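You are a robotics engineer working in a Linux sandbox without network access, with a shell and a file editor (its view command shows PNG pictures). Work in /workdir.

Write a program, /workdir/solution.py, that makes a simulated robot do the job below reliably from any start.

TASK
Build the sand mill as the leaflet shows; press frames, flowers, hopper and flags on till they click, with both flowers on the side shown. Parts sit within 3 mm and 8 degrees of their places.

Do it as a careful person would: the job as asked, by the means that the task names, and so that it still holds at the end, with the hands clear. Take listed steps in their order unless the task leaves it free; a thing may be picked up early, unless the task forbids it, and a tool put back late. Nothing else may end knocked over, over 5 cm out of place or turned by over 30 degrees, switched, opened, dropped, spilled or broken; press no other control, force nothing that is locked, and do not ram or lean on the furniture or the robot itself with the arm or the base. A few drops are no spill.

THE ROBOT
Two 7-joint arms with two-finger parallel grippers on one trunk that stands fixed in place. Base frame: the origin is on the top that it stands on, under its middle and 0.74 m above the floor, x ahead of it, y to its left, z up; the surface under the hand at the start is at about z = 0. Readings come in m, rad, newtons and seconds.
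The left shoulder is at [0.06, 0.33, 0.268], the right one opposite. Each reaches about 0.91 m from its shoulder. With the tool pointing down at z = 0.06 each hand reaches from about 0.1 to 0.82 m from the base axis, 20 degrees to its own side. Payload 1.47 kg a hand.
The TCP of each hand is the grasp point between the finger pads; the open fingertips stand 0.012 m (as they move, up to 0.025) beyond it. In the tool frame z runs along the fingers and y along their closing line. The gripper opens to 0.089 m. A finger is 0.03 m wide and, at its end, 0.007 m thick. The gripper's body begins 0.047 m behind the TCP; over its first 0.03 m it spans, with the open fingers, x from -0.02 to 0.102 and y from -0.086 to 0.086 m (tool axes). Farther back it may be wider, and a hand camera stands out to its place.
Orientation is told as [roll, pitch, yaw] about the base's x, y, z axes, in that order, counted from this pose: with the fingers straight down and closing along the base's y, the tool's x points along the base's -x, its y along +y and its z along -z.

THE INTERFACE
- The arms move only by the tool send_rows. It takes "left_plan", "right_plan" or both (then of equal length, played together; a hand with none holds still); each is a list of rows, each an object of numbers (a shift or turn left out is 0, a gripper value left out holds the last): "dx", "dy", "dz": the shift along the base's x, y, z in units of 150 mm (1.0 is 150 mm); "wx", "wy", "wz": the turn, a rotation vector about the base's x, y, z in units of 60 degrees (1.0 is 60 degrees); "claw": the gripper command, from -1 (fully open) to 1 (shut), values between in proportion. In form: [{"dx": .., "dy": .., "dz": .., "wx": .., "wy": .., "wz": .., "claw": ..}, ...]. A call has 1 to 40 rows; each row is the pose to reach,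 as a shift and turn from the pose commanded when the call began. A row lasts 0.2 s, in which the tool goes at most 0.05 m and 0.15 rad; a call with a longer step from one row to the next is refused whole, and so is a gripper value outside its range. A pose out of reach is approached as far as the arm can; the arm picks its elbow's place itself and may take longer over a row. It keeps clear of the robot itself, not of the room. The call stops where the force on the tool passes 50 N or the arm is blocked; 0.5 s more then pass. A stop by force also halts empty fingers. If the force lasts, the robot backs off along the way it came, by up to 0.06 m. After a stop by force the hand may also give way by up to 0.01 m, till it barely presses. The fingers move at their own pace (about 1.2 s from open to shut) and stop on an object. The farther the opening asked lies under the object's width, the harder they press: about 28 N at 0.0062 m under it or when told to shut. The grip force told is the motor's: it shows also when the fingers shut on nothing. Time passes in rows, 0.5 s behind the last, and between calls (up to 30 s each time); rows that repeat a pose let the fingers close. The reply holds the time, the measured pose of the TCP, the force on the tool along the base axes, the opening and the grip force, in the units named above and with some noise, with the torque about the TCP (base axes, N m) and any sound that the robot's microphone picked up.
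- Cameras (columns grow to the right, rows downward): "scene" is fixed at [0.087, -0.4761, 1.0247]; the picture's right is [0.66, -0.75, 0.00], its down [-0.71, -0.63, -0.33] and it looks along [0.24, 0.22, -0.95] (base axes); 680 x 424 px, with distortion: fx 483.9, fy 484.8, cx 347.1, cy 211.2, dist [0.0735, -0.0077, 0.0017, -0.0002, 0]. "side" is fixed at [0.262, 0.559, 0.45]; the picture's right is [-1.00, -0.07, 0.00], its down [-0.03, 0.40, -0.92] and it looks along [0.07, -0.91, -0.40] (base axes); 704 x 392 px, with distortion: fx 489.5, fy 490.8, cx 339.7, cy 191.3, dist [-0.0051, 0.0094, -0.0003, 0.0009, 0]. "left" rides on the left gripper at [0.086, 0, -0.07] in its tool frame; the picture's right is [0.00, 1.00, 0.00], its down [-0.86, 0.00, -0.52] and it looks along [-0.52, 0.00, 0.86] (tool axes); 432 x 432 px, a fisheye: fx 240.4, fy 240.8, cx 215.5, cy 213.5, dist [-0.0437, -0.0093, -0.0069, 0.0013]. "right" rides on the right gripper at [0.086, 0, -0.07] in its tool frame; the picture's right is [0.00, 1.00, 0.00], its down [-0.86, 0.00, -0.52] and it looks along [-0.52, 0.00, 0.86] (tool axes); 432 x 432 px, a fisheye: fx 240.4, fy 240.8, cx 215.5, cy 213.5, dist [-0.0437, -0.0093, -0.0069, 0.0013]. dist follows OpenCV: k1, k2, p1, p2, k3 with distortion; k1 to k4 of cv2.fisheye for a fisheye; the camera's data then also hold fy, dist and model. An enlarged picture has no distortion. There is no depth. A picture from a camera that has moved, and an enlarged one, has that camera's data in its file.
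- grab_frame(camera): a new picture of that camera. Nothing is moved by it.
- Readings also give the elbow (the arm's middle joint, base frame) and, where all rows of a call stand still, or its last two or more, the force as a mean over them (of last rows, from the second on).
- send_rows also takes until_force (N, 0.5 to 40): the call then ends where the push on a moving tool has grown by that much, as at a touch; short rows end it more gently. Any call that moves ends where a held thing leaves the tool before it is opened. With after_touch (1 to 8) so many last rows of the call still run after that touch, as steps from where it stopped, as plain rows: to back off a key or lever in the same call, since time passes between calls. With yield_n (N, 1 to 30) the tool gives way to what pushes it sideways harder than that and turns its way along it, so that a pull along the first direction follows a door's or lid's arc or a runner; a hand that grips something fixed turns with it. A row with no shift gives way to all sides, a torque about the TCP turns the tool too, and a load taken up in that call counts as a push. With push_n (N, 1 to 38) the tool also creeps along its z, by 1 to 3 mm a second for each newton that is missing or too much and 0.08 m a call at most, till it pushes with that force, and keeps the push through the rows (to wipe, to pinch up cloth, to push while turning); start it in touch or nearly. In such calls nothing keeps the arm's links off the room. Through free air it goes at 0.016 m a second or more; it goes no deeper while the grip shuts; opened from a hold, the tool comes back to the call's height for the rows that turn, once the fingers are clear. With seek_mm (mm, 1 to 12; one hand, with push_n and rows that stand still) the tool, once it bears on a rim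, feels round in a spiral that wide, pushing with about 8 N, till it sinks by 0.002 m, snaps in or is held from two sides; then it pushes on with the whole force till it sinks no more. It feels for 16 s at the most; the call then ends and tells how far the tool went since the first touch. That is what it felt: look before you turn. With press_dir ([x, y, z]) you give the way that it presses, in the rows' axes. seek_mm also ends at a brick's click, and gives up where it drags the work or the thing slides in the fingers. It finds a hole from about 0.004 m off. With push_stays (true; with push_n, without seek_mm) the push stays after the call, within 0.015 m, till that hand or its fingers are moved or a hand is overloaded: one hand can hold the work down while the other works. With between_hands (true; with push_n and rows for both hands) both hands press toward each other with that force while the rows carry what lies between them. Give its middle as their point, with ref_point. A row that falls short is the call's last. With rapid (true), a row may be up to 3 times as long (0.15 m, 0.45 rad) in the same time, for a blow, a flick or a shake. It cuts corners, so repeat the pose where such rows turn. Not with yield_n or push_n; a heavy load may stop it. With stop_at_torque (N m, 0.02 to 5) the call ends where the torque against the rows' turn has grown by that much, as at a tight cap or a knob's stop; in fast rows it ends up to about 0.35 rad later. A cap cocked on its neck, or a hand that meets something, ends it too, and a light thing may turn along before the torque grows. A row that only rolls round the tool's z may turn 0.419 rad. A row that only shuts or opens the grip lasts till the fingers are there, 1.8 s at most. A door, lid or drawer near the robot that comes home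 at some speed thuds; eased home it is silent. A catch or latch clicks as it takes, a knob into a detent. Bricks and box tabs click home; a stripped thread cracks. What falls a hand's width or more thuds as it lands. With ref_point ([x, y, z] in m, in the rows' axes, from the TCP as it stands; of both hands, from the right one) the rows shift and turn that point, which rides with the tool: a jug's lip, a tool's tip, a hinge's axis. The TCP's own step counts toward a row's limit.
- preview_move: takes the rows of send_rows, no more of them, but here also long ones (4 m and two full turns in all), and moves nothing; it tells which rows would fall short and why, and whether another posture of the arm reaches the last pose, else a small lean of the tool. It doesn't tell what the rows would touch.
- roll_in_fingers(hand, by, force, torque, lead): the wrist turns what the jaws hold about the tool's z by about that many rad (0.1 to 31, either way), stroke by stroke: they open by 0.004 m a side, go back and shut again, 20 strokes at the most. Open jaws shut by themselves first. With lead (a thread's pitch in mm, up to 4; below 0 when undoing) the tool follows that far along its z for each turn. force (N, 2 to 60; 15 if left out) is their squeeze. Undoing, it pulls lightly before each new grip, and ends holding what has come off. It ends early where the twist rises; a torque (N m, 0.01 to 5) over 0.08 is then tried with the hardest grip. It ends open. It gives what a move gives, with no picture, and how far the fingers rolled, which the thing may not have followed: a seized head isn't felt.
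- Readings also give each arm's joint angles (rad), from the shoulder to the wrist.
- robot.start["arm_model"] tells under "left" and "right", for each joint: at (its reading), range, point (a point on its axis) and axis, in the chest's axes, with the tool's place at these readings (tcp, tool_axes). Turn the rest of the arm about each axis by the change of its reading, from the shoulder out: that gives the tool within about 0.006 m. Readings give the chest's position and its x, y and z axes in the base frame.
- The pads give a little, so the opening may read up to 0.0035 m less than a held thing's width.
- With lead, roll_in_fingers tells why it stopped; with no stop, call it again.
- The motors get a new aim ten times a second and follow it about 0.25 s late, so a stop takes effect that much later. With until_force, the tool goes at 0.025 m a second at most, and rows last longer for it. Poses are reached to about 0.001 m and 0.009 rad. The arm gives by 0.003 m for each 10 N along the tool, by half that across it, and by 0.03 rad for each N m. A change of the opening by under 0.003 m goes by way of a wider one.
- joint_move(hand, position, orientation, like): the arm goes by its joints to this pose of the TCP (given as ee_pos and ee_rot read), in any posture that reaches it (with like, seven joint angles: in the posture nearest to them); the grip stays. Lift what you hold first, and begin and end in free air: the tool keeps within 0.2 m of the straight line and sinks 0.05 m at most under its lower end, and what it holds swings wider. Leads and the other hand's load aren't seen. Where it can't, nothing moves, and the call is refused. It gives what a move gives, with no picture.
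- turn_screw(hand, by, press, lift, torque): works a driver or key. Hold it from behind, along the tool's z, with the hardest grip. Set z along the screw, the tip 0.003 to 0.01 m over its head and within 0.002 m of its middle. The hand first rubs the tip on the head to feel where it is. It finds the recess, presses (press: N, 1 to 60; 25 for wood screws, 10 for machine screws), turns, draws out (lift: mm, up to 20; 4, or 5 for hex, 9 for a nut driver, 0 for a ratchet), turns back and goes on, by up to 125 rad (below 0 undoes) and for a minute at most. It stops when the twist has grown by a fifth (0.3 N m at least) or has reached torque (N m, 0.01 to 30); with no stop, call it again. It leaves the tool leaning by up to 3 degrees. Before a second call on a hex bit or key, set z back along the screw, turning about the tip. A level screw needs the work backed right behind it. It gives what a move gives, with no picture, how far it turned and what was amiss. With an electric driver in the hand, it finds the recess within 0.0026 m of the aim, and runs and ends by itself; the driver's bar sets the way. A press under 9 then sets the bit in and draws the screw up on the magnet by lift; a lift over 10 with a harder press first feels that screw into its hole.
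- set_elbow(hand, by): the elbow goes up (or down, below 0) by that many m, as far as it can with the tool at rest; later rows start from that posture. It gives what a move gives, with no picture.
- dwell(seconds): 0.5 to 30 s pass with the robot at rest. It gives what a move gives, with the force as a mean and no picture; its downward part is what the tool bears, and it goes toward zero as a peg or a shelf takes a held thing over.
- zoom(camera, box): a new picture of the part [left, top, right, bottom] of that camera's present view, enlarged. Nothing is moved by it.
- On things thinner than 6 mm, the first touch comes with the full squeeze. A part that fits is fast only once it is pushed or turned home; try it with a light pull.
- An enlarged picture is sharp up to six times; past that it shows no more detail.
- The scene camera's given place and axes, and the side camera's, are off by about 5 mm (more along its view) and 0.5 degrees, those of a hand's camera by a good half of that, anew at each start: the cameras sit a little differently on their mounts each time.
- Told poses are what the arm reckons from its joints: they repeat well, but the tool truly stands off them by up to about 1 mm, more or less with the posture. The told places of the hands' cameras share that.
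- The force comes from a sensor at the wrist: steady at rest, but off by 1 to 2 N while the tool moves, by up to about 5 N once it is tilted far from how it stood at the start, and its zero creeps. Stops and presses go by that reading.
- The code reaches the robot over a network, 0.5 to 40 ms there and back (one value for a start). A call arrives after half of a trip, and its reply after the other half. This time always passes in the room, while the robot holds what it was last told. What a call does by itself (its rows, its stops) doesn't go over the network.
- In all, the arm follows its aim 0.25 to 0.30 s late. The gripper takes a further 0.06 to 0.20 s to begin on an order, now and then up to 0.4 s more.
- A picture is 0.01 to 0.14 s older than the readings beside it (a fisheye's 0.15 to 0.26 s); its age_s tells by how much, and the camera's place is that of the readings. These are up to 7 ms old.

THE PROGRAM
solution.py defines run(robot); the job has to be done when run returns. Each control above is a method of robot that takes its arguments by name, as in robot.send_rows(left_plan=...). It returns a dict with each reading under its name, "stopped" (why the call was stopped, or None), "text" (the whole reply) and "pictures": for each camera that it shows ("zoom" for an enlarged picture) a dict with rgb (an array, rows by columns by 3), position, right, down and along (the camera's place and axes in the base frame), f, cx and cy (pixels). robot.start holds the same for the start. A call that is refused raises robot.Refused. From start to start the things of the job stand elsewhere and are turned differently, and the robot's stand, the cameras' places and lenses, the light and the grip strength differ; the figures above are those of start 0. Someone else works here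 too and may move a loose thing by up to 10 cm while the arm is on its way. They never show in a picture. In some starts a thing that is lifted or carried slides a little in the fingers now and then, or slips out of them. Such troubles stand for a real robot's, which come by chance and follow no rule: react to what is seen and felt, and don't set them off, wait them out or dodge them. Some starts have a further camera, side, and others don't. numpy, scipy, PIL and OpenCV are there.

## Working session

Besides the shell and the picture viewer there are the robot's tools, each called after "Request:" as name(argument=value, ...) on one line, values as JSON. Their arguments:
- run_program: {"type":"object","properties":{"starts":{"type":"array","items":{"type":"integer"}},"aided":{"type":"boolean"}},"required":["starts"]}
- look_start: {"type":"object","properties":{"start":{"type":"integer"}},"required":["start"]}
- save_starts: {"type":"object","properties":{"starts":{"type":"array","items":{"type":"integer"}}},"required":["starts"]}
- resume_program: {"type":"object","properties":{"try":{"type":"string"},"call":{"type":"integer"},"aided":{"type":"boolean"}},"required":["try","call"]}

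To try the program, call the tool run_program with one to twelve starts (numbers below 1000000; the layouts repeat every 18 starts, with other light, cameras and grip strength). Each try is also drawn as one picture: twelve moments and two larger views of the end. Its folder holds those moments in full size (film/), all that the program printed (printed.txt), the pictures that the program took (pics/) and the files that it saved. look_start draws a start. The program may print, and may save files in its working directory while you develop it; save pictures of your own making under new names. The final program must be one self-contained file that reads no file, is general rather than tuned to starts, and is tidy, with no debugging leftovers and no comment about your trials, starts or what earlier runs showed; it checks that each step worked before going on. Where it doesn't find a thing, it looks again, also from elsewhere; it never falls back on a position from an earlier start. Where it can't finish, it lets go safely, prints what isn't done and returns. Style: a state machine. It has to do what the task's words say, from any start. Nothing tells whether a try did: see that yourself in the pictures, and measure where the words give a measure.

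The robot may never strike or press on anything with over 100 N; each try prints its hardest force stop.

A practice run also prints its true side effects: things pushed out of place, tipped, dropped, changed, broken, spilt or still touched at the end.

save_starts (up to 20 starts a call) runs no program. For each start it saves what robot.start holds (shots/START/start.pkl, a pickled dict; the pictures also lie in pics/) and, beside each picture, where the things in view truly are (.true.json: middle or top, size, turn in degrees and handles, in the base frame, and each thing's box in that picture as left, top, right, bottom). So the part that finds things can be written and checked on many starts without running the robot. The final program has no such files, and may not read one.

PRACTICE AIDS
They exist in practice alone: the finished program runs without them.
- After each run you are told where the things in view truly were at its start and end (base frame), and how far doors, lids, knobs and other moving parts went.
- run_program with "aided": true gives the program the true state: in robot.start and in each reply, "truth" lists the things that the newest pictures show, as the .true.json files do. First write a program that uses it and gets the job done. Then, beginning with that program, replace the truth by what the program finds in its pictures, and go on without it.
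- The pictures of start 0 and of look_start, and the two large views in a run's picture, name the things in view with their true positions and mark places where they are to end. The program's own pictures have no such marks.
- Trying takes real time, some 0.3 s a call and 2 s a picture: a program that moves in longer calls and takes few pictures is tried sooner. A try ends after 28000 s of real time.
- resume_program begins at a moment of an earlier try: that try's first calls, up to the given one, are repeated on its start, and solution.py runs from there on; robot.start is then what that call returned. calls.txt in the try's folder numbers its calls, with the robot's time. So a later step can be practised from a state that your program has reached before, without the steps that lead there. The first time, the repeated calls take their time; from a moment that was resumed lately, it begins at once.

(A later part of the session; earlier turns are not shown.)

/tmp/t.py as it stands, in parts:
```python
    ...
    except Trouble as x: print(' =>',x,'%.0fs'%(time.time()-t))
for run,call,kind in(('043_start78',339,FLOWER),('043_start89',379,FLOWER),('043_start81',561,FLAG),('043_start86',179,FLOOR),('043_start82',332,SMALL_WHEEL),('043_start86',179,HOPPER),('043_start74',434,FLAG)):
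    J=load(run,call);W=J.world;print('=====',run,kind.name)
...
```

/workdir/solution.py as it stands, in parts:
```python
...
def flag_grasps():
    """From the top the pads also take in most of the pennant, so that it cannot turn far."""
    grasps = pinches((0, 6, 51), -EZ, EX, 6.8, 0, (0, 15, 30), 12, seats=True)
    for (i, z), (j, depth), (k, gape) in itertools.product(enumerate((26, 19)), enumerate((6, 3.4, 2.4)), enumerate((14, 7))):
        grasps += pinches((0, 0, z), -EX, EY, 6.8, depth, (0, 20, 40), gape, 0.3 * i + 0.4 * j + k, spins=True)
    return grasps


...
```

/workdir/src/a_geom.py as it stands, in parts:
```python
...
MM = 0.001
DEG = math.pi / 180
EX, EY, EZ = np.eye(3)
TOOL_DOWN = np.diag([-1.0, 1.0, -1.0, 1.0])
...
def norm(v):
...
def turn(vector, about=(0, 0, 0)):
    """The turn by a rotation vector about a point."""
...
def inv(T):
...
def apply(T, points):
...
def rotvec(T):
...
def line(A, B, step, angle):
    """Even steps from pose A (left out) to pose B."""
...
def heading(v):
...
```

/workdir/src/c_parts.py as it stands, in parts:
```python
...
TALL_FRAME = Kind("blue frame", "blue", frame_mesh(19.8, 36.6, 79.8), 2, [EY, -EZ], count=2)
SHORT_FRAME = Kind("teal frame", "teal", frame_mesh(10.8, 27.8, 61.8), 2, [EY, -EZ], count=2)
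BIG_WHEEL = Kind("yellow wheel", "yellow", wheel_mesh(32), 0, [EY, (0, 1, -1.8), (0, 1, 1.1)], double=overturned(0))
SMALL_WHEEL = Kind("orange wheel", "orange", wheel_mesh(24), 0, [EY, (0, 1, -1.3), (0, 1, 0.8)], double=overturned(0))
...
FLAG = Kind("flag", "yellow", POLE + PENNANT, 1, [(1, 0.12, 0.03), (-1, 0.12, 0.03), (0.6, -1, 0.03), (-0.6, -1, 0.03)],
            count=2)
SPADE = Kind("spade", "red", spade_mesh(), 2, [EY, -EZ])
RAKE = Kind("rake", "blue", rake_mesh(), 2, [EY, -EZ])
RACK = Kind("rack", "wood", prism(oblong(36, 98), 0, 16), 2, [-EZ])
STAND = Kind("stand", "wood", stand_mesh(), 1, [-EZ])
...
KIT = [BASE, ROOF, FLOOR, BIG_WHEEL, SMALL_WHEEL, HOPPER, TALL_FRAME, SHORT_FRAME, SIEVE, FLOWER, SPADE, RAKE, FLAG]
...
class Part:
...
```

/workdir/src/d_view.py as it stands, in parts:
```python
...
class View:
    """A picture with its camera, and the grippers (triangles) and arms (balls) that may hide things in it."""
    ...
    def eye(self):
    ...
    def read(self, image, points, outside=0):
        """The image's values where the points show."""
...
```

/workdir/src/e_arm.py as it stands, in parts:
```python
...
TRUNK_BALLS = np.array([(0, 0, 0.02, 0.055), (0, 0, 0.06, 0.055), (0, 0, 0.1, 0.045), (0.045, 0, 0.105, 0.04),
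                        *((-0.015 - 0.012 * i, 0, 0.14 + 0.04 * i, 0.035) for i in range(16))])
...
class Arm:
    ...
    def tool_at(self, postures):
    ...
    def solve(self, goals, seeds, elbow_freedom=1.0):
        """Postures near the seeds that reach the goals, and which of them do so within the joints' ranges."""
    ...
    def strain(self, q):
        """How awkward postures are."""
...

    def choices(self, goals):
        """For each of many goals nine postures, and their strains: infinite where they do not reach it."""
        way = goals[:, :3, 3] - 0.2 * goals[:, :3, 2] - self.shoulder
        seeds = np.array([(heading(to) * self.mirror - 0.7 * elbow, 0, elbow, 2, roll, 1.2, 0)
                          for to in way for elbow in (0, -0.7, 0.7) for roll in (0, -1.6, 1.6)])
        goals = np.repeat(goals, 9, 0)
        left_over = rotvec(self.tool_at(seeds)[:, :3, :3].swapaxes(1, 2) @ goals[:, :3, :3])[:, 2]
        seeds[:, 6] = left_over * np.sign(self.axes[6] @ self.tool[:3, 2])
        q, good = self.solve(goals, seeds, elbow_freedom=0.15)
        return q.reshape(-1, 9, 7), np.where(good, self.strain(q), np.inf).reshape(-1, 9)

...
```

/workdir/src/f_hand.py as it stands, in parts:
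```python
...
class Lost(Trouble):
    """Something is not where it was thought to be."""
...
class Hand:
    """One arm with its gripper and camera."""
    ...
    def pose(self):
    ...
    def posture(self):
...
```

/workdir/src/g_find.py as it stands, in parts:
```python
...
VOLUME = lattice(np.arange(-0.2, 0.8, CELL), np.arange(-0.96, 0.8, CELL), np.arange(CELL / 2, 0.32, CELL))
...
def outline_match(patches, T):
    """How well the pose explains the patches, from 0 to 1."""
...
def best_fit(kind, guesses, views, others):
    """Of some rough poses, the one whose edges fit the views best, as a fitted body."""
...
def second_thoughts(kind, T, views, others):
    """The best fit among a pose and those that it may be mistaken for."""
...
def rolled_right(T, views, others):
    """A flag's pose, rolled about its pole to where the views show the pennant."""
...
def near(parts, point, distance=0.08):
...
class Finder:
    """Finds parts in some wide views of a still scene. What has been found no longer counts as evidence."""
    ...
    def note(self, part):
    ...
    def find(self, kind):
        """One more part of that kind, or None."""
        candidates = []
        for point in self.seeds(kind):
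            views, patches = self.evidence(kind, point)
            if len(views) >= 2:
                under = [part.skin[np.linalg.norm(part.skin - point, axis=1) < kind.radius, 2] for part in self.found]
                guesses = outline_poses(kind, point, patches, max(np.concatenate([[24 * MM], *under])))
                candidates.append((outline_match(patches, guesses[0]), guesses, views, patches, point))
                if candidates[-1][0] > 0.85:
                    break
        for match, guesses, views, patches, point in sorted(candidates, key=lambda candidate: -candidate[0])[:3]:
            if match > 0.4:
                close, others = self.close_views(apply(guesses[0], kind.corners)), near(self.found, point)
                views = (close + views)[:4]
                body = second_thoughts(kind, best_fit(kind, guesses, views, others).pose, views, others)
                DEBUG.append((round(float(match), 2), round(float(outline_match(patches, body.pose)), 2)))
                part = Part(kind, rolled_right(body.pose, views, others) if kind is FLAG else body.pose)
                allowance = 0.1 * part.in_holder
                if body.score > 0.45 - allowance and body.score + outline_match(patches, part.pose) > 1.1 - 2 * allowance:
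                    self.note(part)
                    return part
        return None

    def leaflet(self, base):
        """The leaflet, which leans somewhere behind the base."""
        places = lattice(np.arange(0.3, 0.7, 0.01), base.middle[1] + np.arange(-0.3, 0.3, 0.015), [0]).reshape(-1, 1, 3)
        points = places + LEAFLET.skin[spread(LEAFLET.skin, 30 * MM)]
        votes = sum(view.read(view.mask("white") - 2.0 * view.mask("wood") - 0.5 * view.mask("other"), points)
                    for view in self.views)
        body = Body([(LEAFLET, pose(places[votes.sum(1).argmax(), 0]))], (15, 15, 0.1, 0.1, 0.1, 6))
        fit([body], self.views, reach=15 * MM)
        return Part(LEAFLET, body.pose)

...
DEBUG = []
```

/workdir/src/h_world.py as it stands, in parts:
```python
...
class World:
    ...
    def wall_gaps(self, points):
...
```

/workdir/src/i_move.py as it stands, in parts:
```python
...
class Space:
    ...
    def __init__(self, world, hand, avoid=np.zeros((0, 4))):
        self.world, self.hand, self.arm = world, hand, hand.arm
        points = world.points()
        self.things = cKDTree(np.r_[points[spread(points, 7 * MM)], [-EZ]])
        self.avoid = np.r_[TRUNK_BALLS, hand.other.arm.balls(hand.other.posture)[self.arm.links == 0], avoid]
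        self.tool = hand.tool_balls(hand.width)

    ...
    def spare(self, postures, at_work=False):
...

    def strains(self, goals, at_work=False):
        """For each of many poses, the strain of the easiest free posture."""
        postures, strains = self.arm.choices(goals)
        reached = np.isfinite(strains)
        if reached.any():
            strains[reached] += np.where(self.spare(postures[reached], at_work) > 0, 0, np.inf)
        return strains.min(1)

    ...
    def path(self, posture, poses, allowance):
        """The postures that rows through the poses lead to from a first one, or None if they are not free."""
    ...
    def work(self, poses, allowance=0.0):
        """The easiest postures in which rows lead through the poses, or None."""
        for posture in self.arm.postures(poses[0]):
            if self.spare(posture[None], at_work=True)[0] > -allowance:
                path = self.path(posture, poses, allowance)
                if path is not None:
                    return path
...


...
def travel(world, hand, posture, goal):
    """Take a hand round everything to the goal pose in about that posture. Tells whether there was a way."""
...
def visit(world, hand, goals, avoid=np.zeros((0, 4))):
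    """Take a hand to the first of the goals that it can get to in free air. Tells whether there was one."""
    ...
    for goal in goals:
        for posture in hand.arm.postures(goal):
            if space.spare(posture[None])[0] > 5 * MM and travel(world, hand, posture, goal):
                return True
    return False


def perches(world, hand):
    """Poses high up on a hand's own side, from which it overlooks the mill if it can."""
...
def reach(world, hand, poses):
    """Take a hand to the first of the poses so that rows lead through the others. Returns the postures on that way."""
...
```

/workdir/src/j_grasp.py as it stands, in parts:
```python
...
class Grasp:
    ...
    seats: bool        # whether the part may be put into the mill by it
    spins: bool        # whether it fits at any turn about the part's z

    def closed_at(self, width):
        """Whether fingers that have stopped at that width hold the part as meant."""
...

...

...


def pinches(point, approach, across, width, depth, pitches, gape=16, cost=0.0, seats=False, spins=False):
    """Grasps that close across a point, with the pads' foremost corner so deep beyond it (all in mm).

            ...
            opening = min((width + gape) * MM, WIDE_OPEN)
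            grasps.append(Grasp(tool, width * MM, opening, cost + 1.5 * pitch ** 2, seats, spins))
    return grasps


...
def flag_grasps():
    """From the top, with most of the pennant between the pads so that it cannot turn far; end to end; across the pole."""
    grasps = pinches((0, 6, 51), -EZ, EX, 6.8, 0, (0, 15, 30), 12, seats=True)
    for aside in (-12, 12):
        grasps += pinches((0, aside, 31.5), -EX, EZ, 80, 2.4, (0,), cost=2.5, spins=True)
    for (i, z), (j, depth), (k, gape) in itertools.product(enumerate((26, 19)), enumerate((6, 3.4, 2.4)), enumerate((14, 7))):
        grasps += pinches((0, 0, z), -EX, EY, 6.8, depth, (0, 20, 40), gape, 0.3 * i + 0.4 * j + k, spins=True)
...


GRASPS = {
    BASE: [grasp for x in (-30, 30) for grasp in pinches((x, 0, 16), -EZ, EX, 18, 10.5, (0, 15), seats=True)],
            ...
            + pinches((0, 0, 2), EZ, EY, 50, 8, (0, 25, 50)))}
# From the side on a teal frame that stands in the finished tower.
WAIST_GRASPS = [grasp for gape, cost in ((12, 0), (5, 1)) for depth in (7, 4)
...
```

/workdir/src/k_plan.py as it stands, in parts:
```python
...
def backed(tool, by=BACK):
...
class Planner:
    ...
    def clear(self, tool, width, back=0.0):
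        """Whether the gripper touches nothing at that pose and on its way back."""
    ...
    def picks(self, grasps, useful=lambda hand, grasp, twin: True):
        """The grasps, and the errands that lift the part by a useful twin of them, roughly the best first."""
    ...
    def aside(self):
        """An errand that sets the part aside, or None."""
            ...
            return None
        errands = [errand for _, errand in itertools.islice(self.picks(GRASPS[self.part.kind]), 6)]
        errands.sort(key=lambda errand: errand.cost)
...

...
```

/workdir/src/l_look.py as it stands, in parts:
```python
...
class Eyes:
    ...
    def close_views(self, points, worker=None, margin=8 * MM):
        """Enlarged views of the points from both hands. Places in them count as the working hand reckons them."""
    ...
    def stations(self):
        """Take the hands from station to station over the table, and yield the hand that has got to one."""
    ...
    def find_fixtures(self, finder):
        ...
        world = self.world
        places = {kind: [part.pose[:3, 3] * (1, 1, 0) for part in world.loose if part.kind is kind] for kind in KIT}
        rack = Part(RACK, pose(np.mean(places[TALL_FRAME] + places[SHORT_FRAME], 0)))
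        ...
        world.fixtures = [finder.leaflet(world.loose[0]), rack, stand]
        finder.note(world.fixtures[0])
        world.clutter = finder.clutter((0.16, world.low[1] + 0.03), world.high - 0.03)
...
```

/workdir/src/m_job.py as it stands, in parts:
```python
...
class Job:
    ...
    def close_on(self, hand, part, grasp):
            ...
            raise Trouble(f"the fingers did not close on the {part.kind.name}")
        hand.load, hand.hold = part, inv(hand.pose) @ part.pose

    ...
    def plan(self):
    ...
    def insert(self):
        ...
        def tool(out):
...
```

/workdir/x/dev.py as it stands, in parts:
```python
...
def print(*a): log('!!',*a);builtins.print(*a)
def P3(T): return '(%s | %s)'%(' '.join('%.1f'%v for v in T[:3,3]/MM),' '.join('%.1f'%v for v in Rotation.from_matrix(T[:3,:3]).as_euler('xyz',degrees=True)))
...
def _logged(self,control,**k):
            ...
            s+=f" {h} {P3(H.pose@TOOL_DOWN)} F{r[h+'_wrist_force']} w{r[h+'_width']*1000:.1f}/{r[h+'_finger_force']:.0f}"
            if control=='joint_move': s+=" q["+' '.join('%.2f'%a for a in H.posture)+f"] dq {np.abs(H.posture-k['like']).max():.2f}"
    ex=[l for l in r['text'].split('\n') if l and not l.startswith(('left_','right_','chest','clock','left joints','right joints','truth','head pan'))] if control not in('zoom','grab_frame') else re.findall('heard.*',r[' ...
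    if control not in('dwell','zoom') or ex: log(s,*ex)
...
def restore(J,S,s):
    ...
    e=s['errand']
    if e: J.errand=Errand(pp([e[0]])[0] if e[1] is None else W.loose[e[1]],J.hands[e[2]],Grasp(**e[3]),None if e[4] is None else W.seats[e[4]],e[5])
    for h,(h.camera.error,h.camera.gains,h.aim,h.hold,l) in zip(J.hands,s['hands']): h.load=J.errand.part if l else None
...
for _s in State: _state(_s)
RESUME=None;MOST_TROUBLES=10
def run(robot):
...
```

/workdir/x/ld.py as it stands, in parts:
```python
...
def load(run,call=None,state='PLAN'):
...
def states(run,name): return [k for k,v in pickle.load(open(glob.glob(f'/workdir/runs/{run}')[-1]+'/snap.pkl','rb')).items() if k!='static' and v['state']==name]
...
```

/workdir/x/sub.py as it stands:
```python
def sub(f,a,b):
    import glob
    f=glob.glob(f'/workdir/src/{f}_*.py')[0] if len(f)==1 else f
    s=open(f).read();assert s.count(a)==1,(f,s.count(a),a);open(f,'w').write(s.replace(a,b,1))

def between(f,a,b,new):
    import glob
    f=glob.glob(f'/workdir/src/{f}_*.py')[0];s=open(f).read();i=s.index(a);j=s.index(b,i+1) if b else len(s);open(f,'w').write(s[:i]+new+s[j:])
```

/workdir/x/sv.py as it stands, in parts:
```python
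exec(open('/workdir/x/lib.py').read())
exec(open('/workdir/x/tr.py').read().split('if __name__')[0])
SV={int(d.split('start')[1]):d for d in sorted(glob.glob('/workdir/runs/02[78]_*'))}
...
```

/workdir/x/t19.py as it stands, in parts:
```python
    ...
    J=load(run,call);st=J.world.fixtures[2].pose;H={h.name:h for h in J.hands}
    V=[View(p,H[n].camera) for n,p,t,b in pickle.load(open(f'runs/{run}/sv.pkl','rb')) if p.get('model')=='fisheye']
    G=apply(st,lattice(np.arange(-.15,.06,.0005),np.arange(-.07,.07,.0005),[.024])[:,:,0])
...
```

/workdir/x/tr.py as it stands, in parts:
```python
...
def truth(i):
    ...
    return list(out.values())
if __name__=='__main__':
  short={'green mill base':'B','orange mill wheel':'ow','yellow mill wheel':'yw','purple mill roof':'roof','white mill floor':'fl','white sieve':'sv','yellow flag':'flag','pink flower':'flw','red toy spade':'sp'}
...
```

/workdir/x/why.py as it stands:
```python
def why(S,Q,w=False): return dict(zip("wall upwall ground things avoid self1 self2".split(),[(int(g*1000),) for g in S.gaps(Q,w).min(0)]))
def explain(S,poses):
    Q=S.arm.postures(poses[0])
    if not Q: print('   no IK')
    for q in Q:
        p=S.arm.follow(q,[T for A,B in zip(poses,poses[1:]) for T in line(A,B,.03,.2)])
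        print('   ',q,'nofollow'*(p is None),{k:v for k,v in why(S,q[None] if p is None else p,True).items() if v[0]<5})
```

```bash
cd /workdir && python3 - <<'E'
import sys;sys.path.insert(0,'x')
from sub import *
between('e','    def choices(',None,'''    def choices(self, goals, elbows=(0, -0.7, 0.7)):
        """For each of many goals some postures, and their strains: infinite where they do not reach it."""
        way = goals[:, :3, 3] - 0.2 * goals[:, :3, 2] - self.shoulder
        seeds = np.array([(heading(to) * self.mirror - 0.7 * elbow, 0, elbow, 2, roll, 1.2, 0)
                          for to in way for elbow in elbows for roll in (0, -1.6, 1.6)])
        goals = np.repeat(goals, 3 * len(elbows), 0)
        left_over = rotvec(self.tool_at(seeds)[:, :3, :3].swapaxes(1, 2) @ goals[:, :3, :3])[:, 2]
        seeds[:, 6] = left_over * np.sign(self.axes[6] @ self.tool[:3, 2])
        q, good = self.solve(goals, seeds, elbow_freedom=0.15)
        return q.reshape(len(way), -1, 7), np.where(good, self.strain(q), np.inf).reshape(len(way), -1)

    def postures(self, goal):
        """The different postures that reach the goal, the easiest first."""
        (q,), (strains,) = self.choices(goal[None], (0, -0.6, 0.6, -1.2, 1.2))
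        q = q[np.argsort(strains)[:np.isfinite(strains).sum()]]
        return q[~np.tril(np.abs(q[:, None] - q).max(2) < 0.3, -1).any(1)]


''')
between('i','        for posture in self.arm.postures(poses[0]):','def hop','''        postures = self.arm.postures(poses[0])
        paths = (self.path(posture, poses, allowance) for posture in postures[self.spare(postures, at_work=True) > -allowance])
        return next((path for path in paths if path is not None), None)


''')
sub('i','''        for posture in hand.arm.postures(goal):
            if space.spare(posture[None])[0] > 5 * MM and travel(world, hand, posture, goal):
                return True''','''        postures = hand.arm.postures(goal)
        if any(travel(world, hand, posture, goal) for posture in postures[space.spare(postures) > 3 * MM][:2]):
            return True''')
sub('i','''        if reached.any():
            strains[reached] +=''','''        strains[reached] +=''')
sub('i','''    def strains(self, goals, at_work=False):''','''    def strains(self, goals):''')
sub('i','self.spare(postures[reached], at_work)','self.spare(postures[reached])')
sub('j','''    spins: bool        # whether it fits at any turn about the part's z
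''','''    spins: bool        # whether it fits at any turn about the part's z
    slew: np.ndarray   # how the closing fingers move the part, in the tool frame
''')
sub('j','seats, spins))','seats, spins, np.eye(4)))')
sub('j','''    """From the top, with most of the pennant between the pads so that it cannot turn far; end to end; across the pole."""''','''    """From the top the pads also take in most of the pennant, so that it cannot turn far."""''')
sub('j','''    for aside in (-12, 12):
        grasps += pinches((0, aside, 31.5), -EX, EZ, 80, 2.4, (0,), cost=2.5, spins=True)
''','')
sub('j','GRASPS = {','''def cornered_flag_grasps():
    """End to end, or askew so that the flag swings into line. They will do to set it aside."""
    grasps = [grasp for y in (-12, 12) for grasp in pinches((0, y, 31.5), -EX, EZ, 80, 2.4, (0,), cost=2.5, spins=True)]
    for z, angle in itertools.product((19, 32), (-30, 30, -55, 55)):
        skew = turn(EX * angle * DEG, EZ * z * MM)
        grasps += [replace(grasp, tool=skew @ grasp.tool, slew=inv(grasp.tool) @ skew @ grasp.tool)
                   for grasp in pinches((0, 0, z), -EX, EY, 6.8, 2.8, (30, 45), 32, 2.5 + abs(angle) / 50, spins=True)]
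    return grasps


GRASPS = {''')
sub('j','# From the side on a teal','LAST_RESORTS = {FLAG: cornered_flag_grasps()}\n# From the side on a teal')
sub('k','''        errands = [errand for _, errand in itertools.islice(self.picks(GRASPS[self.part.kind]), 6)]''','''        picks = self.picks(GRASPS[self.part.kind] + LAST_RESORTS.get(self.part.kind, []))
        errands = [errand for _, errand in itertools.islice(picks, 6)]''')
sub('m','part, inv(hand.pose) @ part.pose','part, grasp.slew @ inv(hand.pose) @ part.pose')
E
sed -i "s/^for run,call,kind in((.*FLOWER),('043_start81'/for run,call,kind in(('043_start81'/; s/('043_start82',332,SMALL_WHEEL),//" /tmp/t.py; cp /tmp/t.py x/hard.py; OMP_NUM_THREADS=1 python3 /tmp/t.py | cut -c1-200
```

```text
Traceback (most recent call last):
  File "/tmp/t.py", line 7, in <module>
    J=load(run,call);W=J.world;print('=====',run,kind.name)
  File "<string>", line 8, in load
  File "<string>", line 20, in restore
TypeError: Grasp.__init__() missing 1 required positional argument: 'slew'
```

```bash
cd /workdir && sed -i "s/Grasp(\*\*e\[3\])/Grasp(**{'slew':np.eye(4),**e[3]})/" x/dev.py; OMP_NUM_THREADS=1 python3 x/hard.py | cut -c1-200
```

```text
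===== 043_start81 flag
flag (232.6 -416.3 5.6 | 91.7 -31.0 175.7) fitting 0
 => flag right  ASIDE (226.2 -383.9 20.4 | 1.5 -15.0 176.2) w 0.08 cost 4.6 2s
===== 043_start86 floor
floor (-0.1 -115.7 0.0 | -0.0 0.0 -160.3) fitting 48
   left (-27.0 -125.3 26.8 | 0.0 -30.0 19.7) [1.1, 0.91, 1.16, 1.76, -1.04, 1.64, -0.21] {'avoid': (0,)}
   right (-27.0 -125.3 26.8 | 0.0 -30.0 19.7) [1.92, -0.41, 0.61, 2.9, -0.28, 0.89, -0.82] {'wall': (-8,), 'avoid': (0,)}
 => no way was found to fetch the floor 85s
===== 043_start86 hopper
hopper (238.3 -467.9 0.0 | 0.0 -0.0 12.3) fitting 2
   left (238.8 -457.3 54.3 | 0.0 -30.0 -92.7) [1.1, 0.94, 0.32, 1.23, -0.14, 0.51, 2.86] {}
 => hopper left   (238.8 -457.3 54.3 | 0.0 -30.0 -92.7) w 0.0582 cost 3.0 12s
===== 043_start74 flag
flag (172.0 -442.0 6.4 | -96.1 85.0 5.4) fitting 39
 => flag left  ASIDE (176.7 -414.1 31.7 | -0.5 30.3 46.2) w 0.0068 cost 5.1 4s
```

```bash
cd /workdir && python3 - <<'E'
import sys;sys.path.insert(0,'x')
from sub import *
sub('i','np.r_[TRUNK_BALLS, hand.other','np.r_[TRUNK_BALLS - (0, 0, 0, 8 * MM), hand.other')
E
cat > x/fs.py <<'E'
# re-run the finder on a run's first survey and compare with the truth
exec(open('/workdir/x/ld.py').read());exec(open('/workdir/x/tr.py').read().split('if __name__')[0])
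for run in sys.argv[1:]:
    J=load(run,states(run,'PLAN')[0]);W=J.world;i=int(run.split('start')[1])%18;t=time.time()
    V=[]
    for h,pic,tri,balls in pickle.load(open(f'runs/{run}/sv.pkl','rb')):
        v=View(pic,J.hands[h=='right'].camera,tri.astype(float),balls);v.h=h;v.wide=pic.get('model')=='fisheye';V.append(v)
    wide=[v for v in V if v.wide];zs=V[V.index(wide[-1])+2:]
    def cv(P):
        c=P.mean(0);o=[]
        for h in('left','right'):
            a=[(norm(np.cross(v.pose[:3,2],c-v.eye)),k) for k,v in enumerate(zs) if v.h==h]
            if a and min(a)[0]<.02: o.append(zs[min(a)[1]])
        return o
    region=(VOLUME[...,2]<.11)&(W.wall_gaps(VOLUME)>0)&(VOLUME[...,0]>W.low[0])&(VOLUME[...,1]<.55)
    for hand in J.hands: region&=np.linalg.norm((VOLUME-hand.arm.shoulder)[...,:2],axis=-1)>.07
    F=Finder(wide,region,cv);out=[]
    for k in KIT:
        for _ in range(k.count):
            DEBUG.clear();p=F.find(k)
            if not p: print(run,'MISSING',k.name,DEBUG);continue
            ts=[t_ for t_ in truth(i) if all(w in t_['name'] for w in k.name.split())]
            if not ts: continue
            tt=min(ts,key=lambda t:norm(p.middle-t['centre']));e=(p.middle-tt['centre'])*1000;tilt=math.acos(np.clip(p.pose[2,2],-1,1))/DEG
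            out.append('%s %.1f'%(k.name[:4],norm(e)))
            if norm(e)>3 or 3<tilt and k not in(FLAG,BIG_WHEEL,SMALL_WHEEL): print('  ',k.name,e.round(1),P3(p.pose),DEBUG)
    print(run,*out,'%.0fs'%(time.time()-t),flush=True)
E
export OMP_NUM_THREADS=1; (python3 x/fs.py 043_start76 043_start86 043_start74 043_start75 > /tmp/1.txt 2>&1 & python3 x/fs.py 043_start78 043_start89 043_start81 043_start82 > /tmp/2.txt 2>&1; wait); cut -c1-260 /tmp/1.txt /tmp/2.txt
```

```text
043_start76 base 1.5 roof 1.0 floo 0.9 yell 1.3 oran 2.5 blue 1.6 blue 1.9 teal 1.7 teal 2.1 siev 1.8 flow 0.7 flow 1.0 spad 0.9 rake 1.6 flag 2.5 flag 2.0 27s
   flag [ 1.6 -3.6 -8.3] (497.8 -351.3 5.7 | -95.4 71.3 -56.5) [[(92, 0.56, 654), (99, 0.68, 662), (102, 0.67, 700)], [(104, 0.69, 679), (91, 0.77, 464)], (0.73, 0.9)]
043_start86 base 1.0 roof 0.9 floo 0.9 yell 1.0 oran 2.3 blue 0.7 blue 1.0 teal 0.7 teal 0.9 siev 1.1 flow 1.1 flow 1.0 spad 0.3 rake 1.6 flag 1.8 flag 9.2 25s
043_start74 base 0.3 roof 0.7 floo 0.7 yell 1.2 oran 2.2 blue 0.6 blue 0.9 teal 1.1 teal 0.6 siev 0.7 flow 1.2 flow 2.1 spad 1.4 rake 2.1 flag 2.1 flag 1.8 20s
   flag [ 3.9 -6.   9.5] (271.2 -195.5 5.7 | 91.5 -2.2 -32.6) [[(87, 0.67, 668), (81, 0.72, 633), (100, 0.66, 715)], [(101, 0.66, 715), (91, 0.57, 692)], (0.83, 0.69)]
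   flag [-0.1 -0.6 -4.9] (285.0 -165.1 5.6 | -92.4 53.5 -79.3) [[(94, 0.8, 687), (90, 0.69, 750), (91, 0.76, 740)], [(94, 0.79, 710), (91, 0.71, 760)], (0.89, 0.8)]
043_start75 base 0.6 roof 0.4 floo 1.5 yell 1.2 oran 0.9 blue 1.2 blue 0.7 teal 1.0 teal 0.7 siev 1.0 flow 0.7 flow 0.7 spad 0.3 rake 1.3 flag 11.9 flag 5.0 19s
   rake [ 0.2 -0.6 -0. ] (392.5 -477.7 4.0 | -3.2 -0.5 101.9) [[(4, 0.55, 1070), (3, 0.6, 1079), (3, 0.61, 1049)], [(3, 0.6, 1078), (3, 0.6, 1078)], (0.73, 0.59)]
043_start78 base 1.2 roof 1.8 floo 1.7 yell 0.8 oran 2.1 blue 0.6 blue 1.1 teal 1.7 teal 0.8 siev 1.7 flow 1.1 flow 1.5 spad 0.9 rake 0.7 flag 2.5 flag 2.4 16s
   rake [-1.4  6.4 -0. ] (338.5 -422.1 4.0 | 0.2 0.7 88.6) [[(0, 0.59, 1065), (0, 0.59, 1064), (0, 0.59, 1063)], [(0, 0.59, 1064), (0, 0.59, 1064)], (0.5, 0.51)]
043_start89 base 0.9 roof 0.7 floo 1.1 yell 1.1 oran 1.0 blue 0.7 blue 1.2 teal 0.9 teal 0.9 siev 1.3 flow 0.7 flow 1.1 spad 0.5 rake 6.5 flag 0.5 flag 2.1 25s
   flag [-2.4  0.7  4.3] (444.1 -240.6 29.3 | -102.9 43.1 157.5) [[(97, 0.75, 752), (93, 0.67, 697), (78, 0.72, 744)], [(99, 0.75, 744)], (0.87, 0.82)]
043_start81 base 0.9 roof 0.7 floo 1.0 yell 1.0 oran 1.0 blue 1.1 blue 1.3 teal 0.6 teal 1.0 siev 0.4 flow 1.0 flow 0.7 spad 0.6 rake 1.5 flag 5.0 flag 1.3 19s
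   spade [177.4 409.    0. ] (467.7 96.3 4.0 | -0.8 0.2 39.1) [[(4, 0.34, 607), (3, 0.34, 571), (0, 0.35, 581)], [(0, 0.38, 581), (0, 0.38, 581)], (0.59, 0.53)]
   flag [-4.  -0.3  0.9] (106.8 -225.6 5.6 | 91.6 -19.7 -134.1) [[(93, 0.73, 581), (84, 0.73, 732), (91, 0.67, 748)], [(91, 0.68, 749)], (0.88, 0.88)]
   flag [-1.9 -0.1 -2.5] (328.2 -473.4 5.5 | -94.7 71.0 -70.2) [[(88, 0.68, 660), (91, 0.75, 768), (91, 0.6, 683)], [(90, 0.74, 760), (91, 0.75, 776)], (0.69, 0.68)]
043_start82 base 2.1 roof 1.1 floo 2.5 yell 1.7 oran 1.2 blue 1.5 blue 2.0 teal 1.4 teal 0.9 siev 1.1 flow 2.2 flow 2.0 spad 445.8 rake 2.0 flag 4.1 flag 3.1 23s
```

```bash
cd /workdir && python3 - <<'E'
import sys;sys.path.insert(0,'x')
from sub import *
between('g','        for match, guesses, views, patches, point in sorted(','    def leaflet','''        best, best_merit = None, 1.1
        for match, guesses, views, patches, point in sorted(candidates, key=lambda candidate: -candidate[0])[:3]:
            if match > 0.35 and best_merit < 1.3:
                close, others = self.close_views(apply(guesses[0], kind.corners)), near(self.found, point)
                views = (close + views)[:4]
                body = second_thoughts(kind, best_fit(kind, guesses, views, others).pose, views, others)
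                DEBUG.append((round(float(match), 2), round(float(outline_match(patches, body.pose)), 2)))
                part = Part(kind, rolled_right(body.pose, views, others) if kind is FLAG else body.pose)
                edges, outline = np.array([body.score, outline_match(patches, part.pose)]) + 0.08 * part.in_holder
                if edges > 0.45 and edges + outline > best_merit:
                    best, best_merit = part, edges + outline
        if best:
            self.note(best)
        return best

''')
between('l','        places = {kind:','        finder.note(world.fixtures[0])','''        holders = []
        for holder, kinds, span in ((RACK, (TALL_FRAME, SHORT_FRAME), 148 * MM), (STAND, (SPADE, RAKE), 66 * MM)):
            places = [part.pose[:3, 3] * (1, 1, 0) for part in world.loose if part.kind in kinds]
            if norm(np.ptp(places, axis=0) - EY * span) > 15 * MM:
                world.loose = [part for part in world.loose if part.kind not in kinds]
                raise Lost(f"the {holder.name} was not found")
            holders.append(Part(holder, pose(np.mean(places, 0))))
        world.fixtures = [finder.leaflet(world.loose[0])] + holders
''')
s=open('x/dev.py').read()
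s=s.replace("""f"] dq {np.abs(H.posture-k['like']).max():.2f}"
""","""f"] dq {np.abs(H.posture-k['like']).max():.2f}"+(f" LIKE {np.array(k['like'])}" if r['stopped'] else '')
""").replace('MOST_TROUBLES=10','MOST_TROUBLES=7')
open('x/dev.py','w').write(s)
E
export OMP_NUM_THREADS=1; (python3 x/fs.py 043_start82 043_start89 > /tmp/1.txt 2>&1 & python3 x/hard.py > /tmp/2.txt 2>&1; wait); cut -c1-260 /tmp/1.txt; grep '=>' /tmp/2.txt
cat > /tmp/t.py <<'E'
exec(open('x/ld.py').read())
# dry run of motion planning with a fake robot
import builtins
for run,call in(('043_start76',322),('043_start81',410),('043_start81',475),('043_start75',494)):
    J=load(run,call);t=time.time();n=[0]
    def jump(self,q,goal):
        r=self.rig.readings;r[self.name+'_joint angles']=q;r[self.name+'_ee_pos']=goal[:3,3];r[self.name+'_ee_rot']=Rotation.from_matrix((goal@TOOL_DOWN)[:3,:3]).as_euler('xyz');self.aim=goal;print('   ',self.name,P3(goal@TOOL_DOWN),np.round(q,2))
    Hand.jump=jump
    J.plan();e=J.errand;T=e.part.pose@e.grasp.tool;print(e.part.kind.name,e.seat is not None);reach(J.world,e.hand,[backed(T),T])
    for h in J.hands: print(visit(J.world,h,perches(J.world,h)))
    print('%.0fs'%(time.time()-t))
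print([h.name for h in J.eyes.stations()])
E
python3 /tmp/t.py
```

```text
   flag [-1.9 -0.1 -2.5] (328.2 -473.4 5.5 | -94.7 71.1 -70.1) [[(91, 0.78, 697), (88, 0.73, 768), (96, 0.78, 720)], [(88, 0.74, 772), (91, 0.75, 775)], (0.78, 0.69)]
043_start82 base 2.1 roof 1.1 floo 2.5 yell 1.7 oran 1.2 blue 1.5 blue 2.0 teal 1.4 teal 0.8 siev 1.1 flow 2.2 flow 2.0 spad 1.9 rake 2.5 flag 2.3 flag 3.1 22s
043_start89 base 0.9 roof 0.7 floo 1.1 yell 1.2 oran 0.9 blue 0.7 blue 1.2 teal 0.9 teal 0.9 siev 1.3 flow 1.1 flow 0.7 spad 0.5 rake 1.3 flag 0.5 flag 2.1 19s
 => flag right  ASIDE (226.2 -383.9 20.4 | 1.5 -15.0 176.2) w 0.08 cost 4.6 2s
 => floor left   (-22.2 -123.6 25.5 | 0.0 -15.0 19.7) w 0.058 cost 3.9 3s
 => hopper left   (238.8 -457.3 54.3 | 0.0 -30.0 -92.7) w 0.0582 cost 3.0 9s
 => flag left  ASIDE (176.7 -414.1 31.7 | -0.5 30.3 46.2) w 0.0068 cost 5.1 4s
flower True
    right (269.3 -585.5 103.8 | 0.5 -29.9 -90.3) [-0.81 -0.4  -0.01  2.93 -1.05  0.4  -1.45]
    left (213.8 -83.6 285.7 | 0.0 -18.9 -79.9) [ 0.61 -0.42  0.51  2.33  0.37  0.89  2.67]
True
    right (213.7 -450.9 286.1 | 0.0 -18.9 80.0) [-0.96 -0.83 -0.    2.53  0.23  1.68  0.78]
True
2s
hopper True
    right (449.5 -181.2 166.9 | -9.7 14.0 -122.2) [ 0.29 -0.13 -0.05  2.4   0.38  0.85 -1.04]
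    right (465.5 -19.6 109.6 | 0.0 -0.2 -141.0) [ 0.65  0.29 -0.    2.04 -0.    0.82 -0.03]
    left (315.2 129.1 285.8 | -0.1 -18.9 -79.9) [ 0.5  -0.72 -0.    2.56  0.29  1.11  2.15]
True
    right (314.7 -239.1 286.1 | -0.1 -18.9 80.1) [ 0.08 -0.85 -0.    2.6   0.33  1.32  1.75]
True
9s
spade True
    right (389.8 -327.6 156.6 | 0.3 -24.3 -91.0) [ 0.25 -0.3   0.    2.58 -0.48  1.03 -1.01]
    left (315.9 129.3 285.8 | -0.1 -18.9 -79.9) [ 0.5  -0.72 -0.    2.56  0.29  1.11  2.15]
True
    right (315.4 -238.9 286.1 | -0.1 -18.9 80.1) [ 0.08 -0.85 -0.    2.6   0.33  1.32  1.75]
True
2s
flower True
    left (315.5 -70.5 266.8 | -3.5 4.5 171.8) [ 0.98 -0.01  0.07  1.94 -0.11  1.21  0.95]
    left (284.6 173.6 285.9 | 0.0 -18.9 -80.0) [ 0.39 -0.92 -0.    2.65  0.29  1.24  2.06]
    right (255.7 -172.0 82.1 | -0.0 -30.0 -149.7) [ 0.63 -0.04 -0.    2.54  0.06  1.16  0.07]
    left (284.6 173.6 285.9 | 0.0 -18.9 -80.0) [ 0.39 -0.92 -0.    2.65  0.29  1.24  2.06]
True
    right (284.7 -194.6 285.6 | 0.1 -18.9 80.0) [-0.28 -1.02  0.35  2.62  0.63  1.5   1.62]
True
2s
    left (212.6 281.5 365.6 | 0.0 11.1 -20.0) [ 1.27 -1.06 -0.42  2.28 -0.26  2.02 -2.5 ]
    right (147.3 -128.7 372.3 | 0.1 13.1 50.0) [-0.33 -1.11  0.65  2.11  0.47  2.15  2.46]
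    right (441.0 -67.1 372.3 | 0.1 13.1 -120.0) [ 0.55 -0.22 -0.    1.92  0.11  1.24 -0.52]
    right (331.2 -209.8 413.4 | -4.8 8.1 177.6) [ 0.01 -0.73  0.22  2.14  0.2   1.56  0.24]
    right (220.9 -281.0 372.3 | 0.1 13.1 120.0) [-0.53 -1.29  0.4   2.38  0.25  1.83  0.76]
    right (277.4 -219.2 372.3 | 0.1 13.1 -50.0) [-0.63 -0.87  0.47  2.19  0.51  1.93 -2.47]
    left (414.4 220.0 372.1 | 0.0 13.1 100.0) [ 0.17 -0.43 -0.    2.08  0.22  1.42 -1.26]
    left (227.5 287.8 372.1 | 0.0 13.1 -110.0) [ 0.6  -1.   -0.    2.37 -0.23  1.83  1.76]
    left (137.6 174.7 372.1 | 0.0 13.1 -40.0) [ 1.03 -0.81 -0.02  2.25  0.06  1.92 -2.8 ]
    left (259.8 -6.9 372.1 | 0.0 13.1 30.0) [ 0.9  -0.27 -0.    1.92  0.23  1.53 -1.74]
['right', 'right', 'right', 'right', 'left', 'left', 'left', 'left']
```

```bash
cd /workdir && python3 x/mk.py && wc solution.py && python3 -c "import ast;ast.parse(open('solution.py').read())"
```

```text
  2740  16338 136333 solution.py
```

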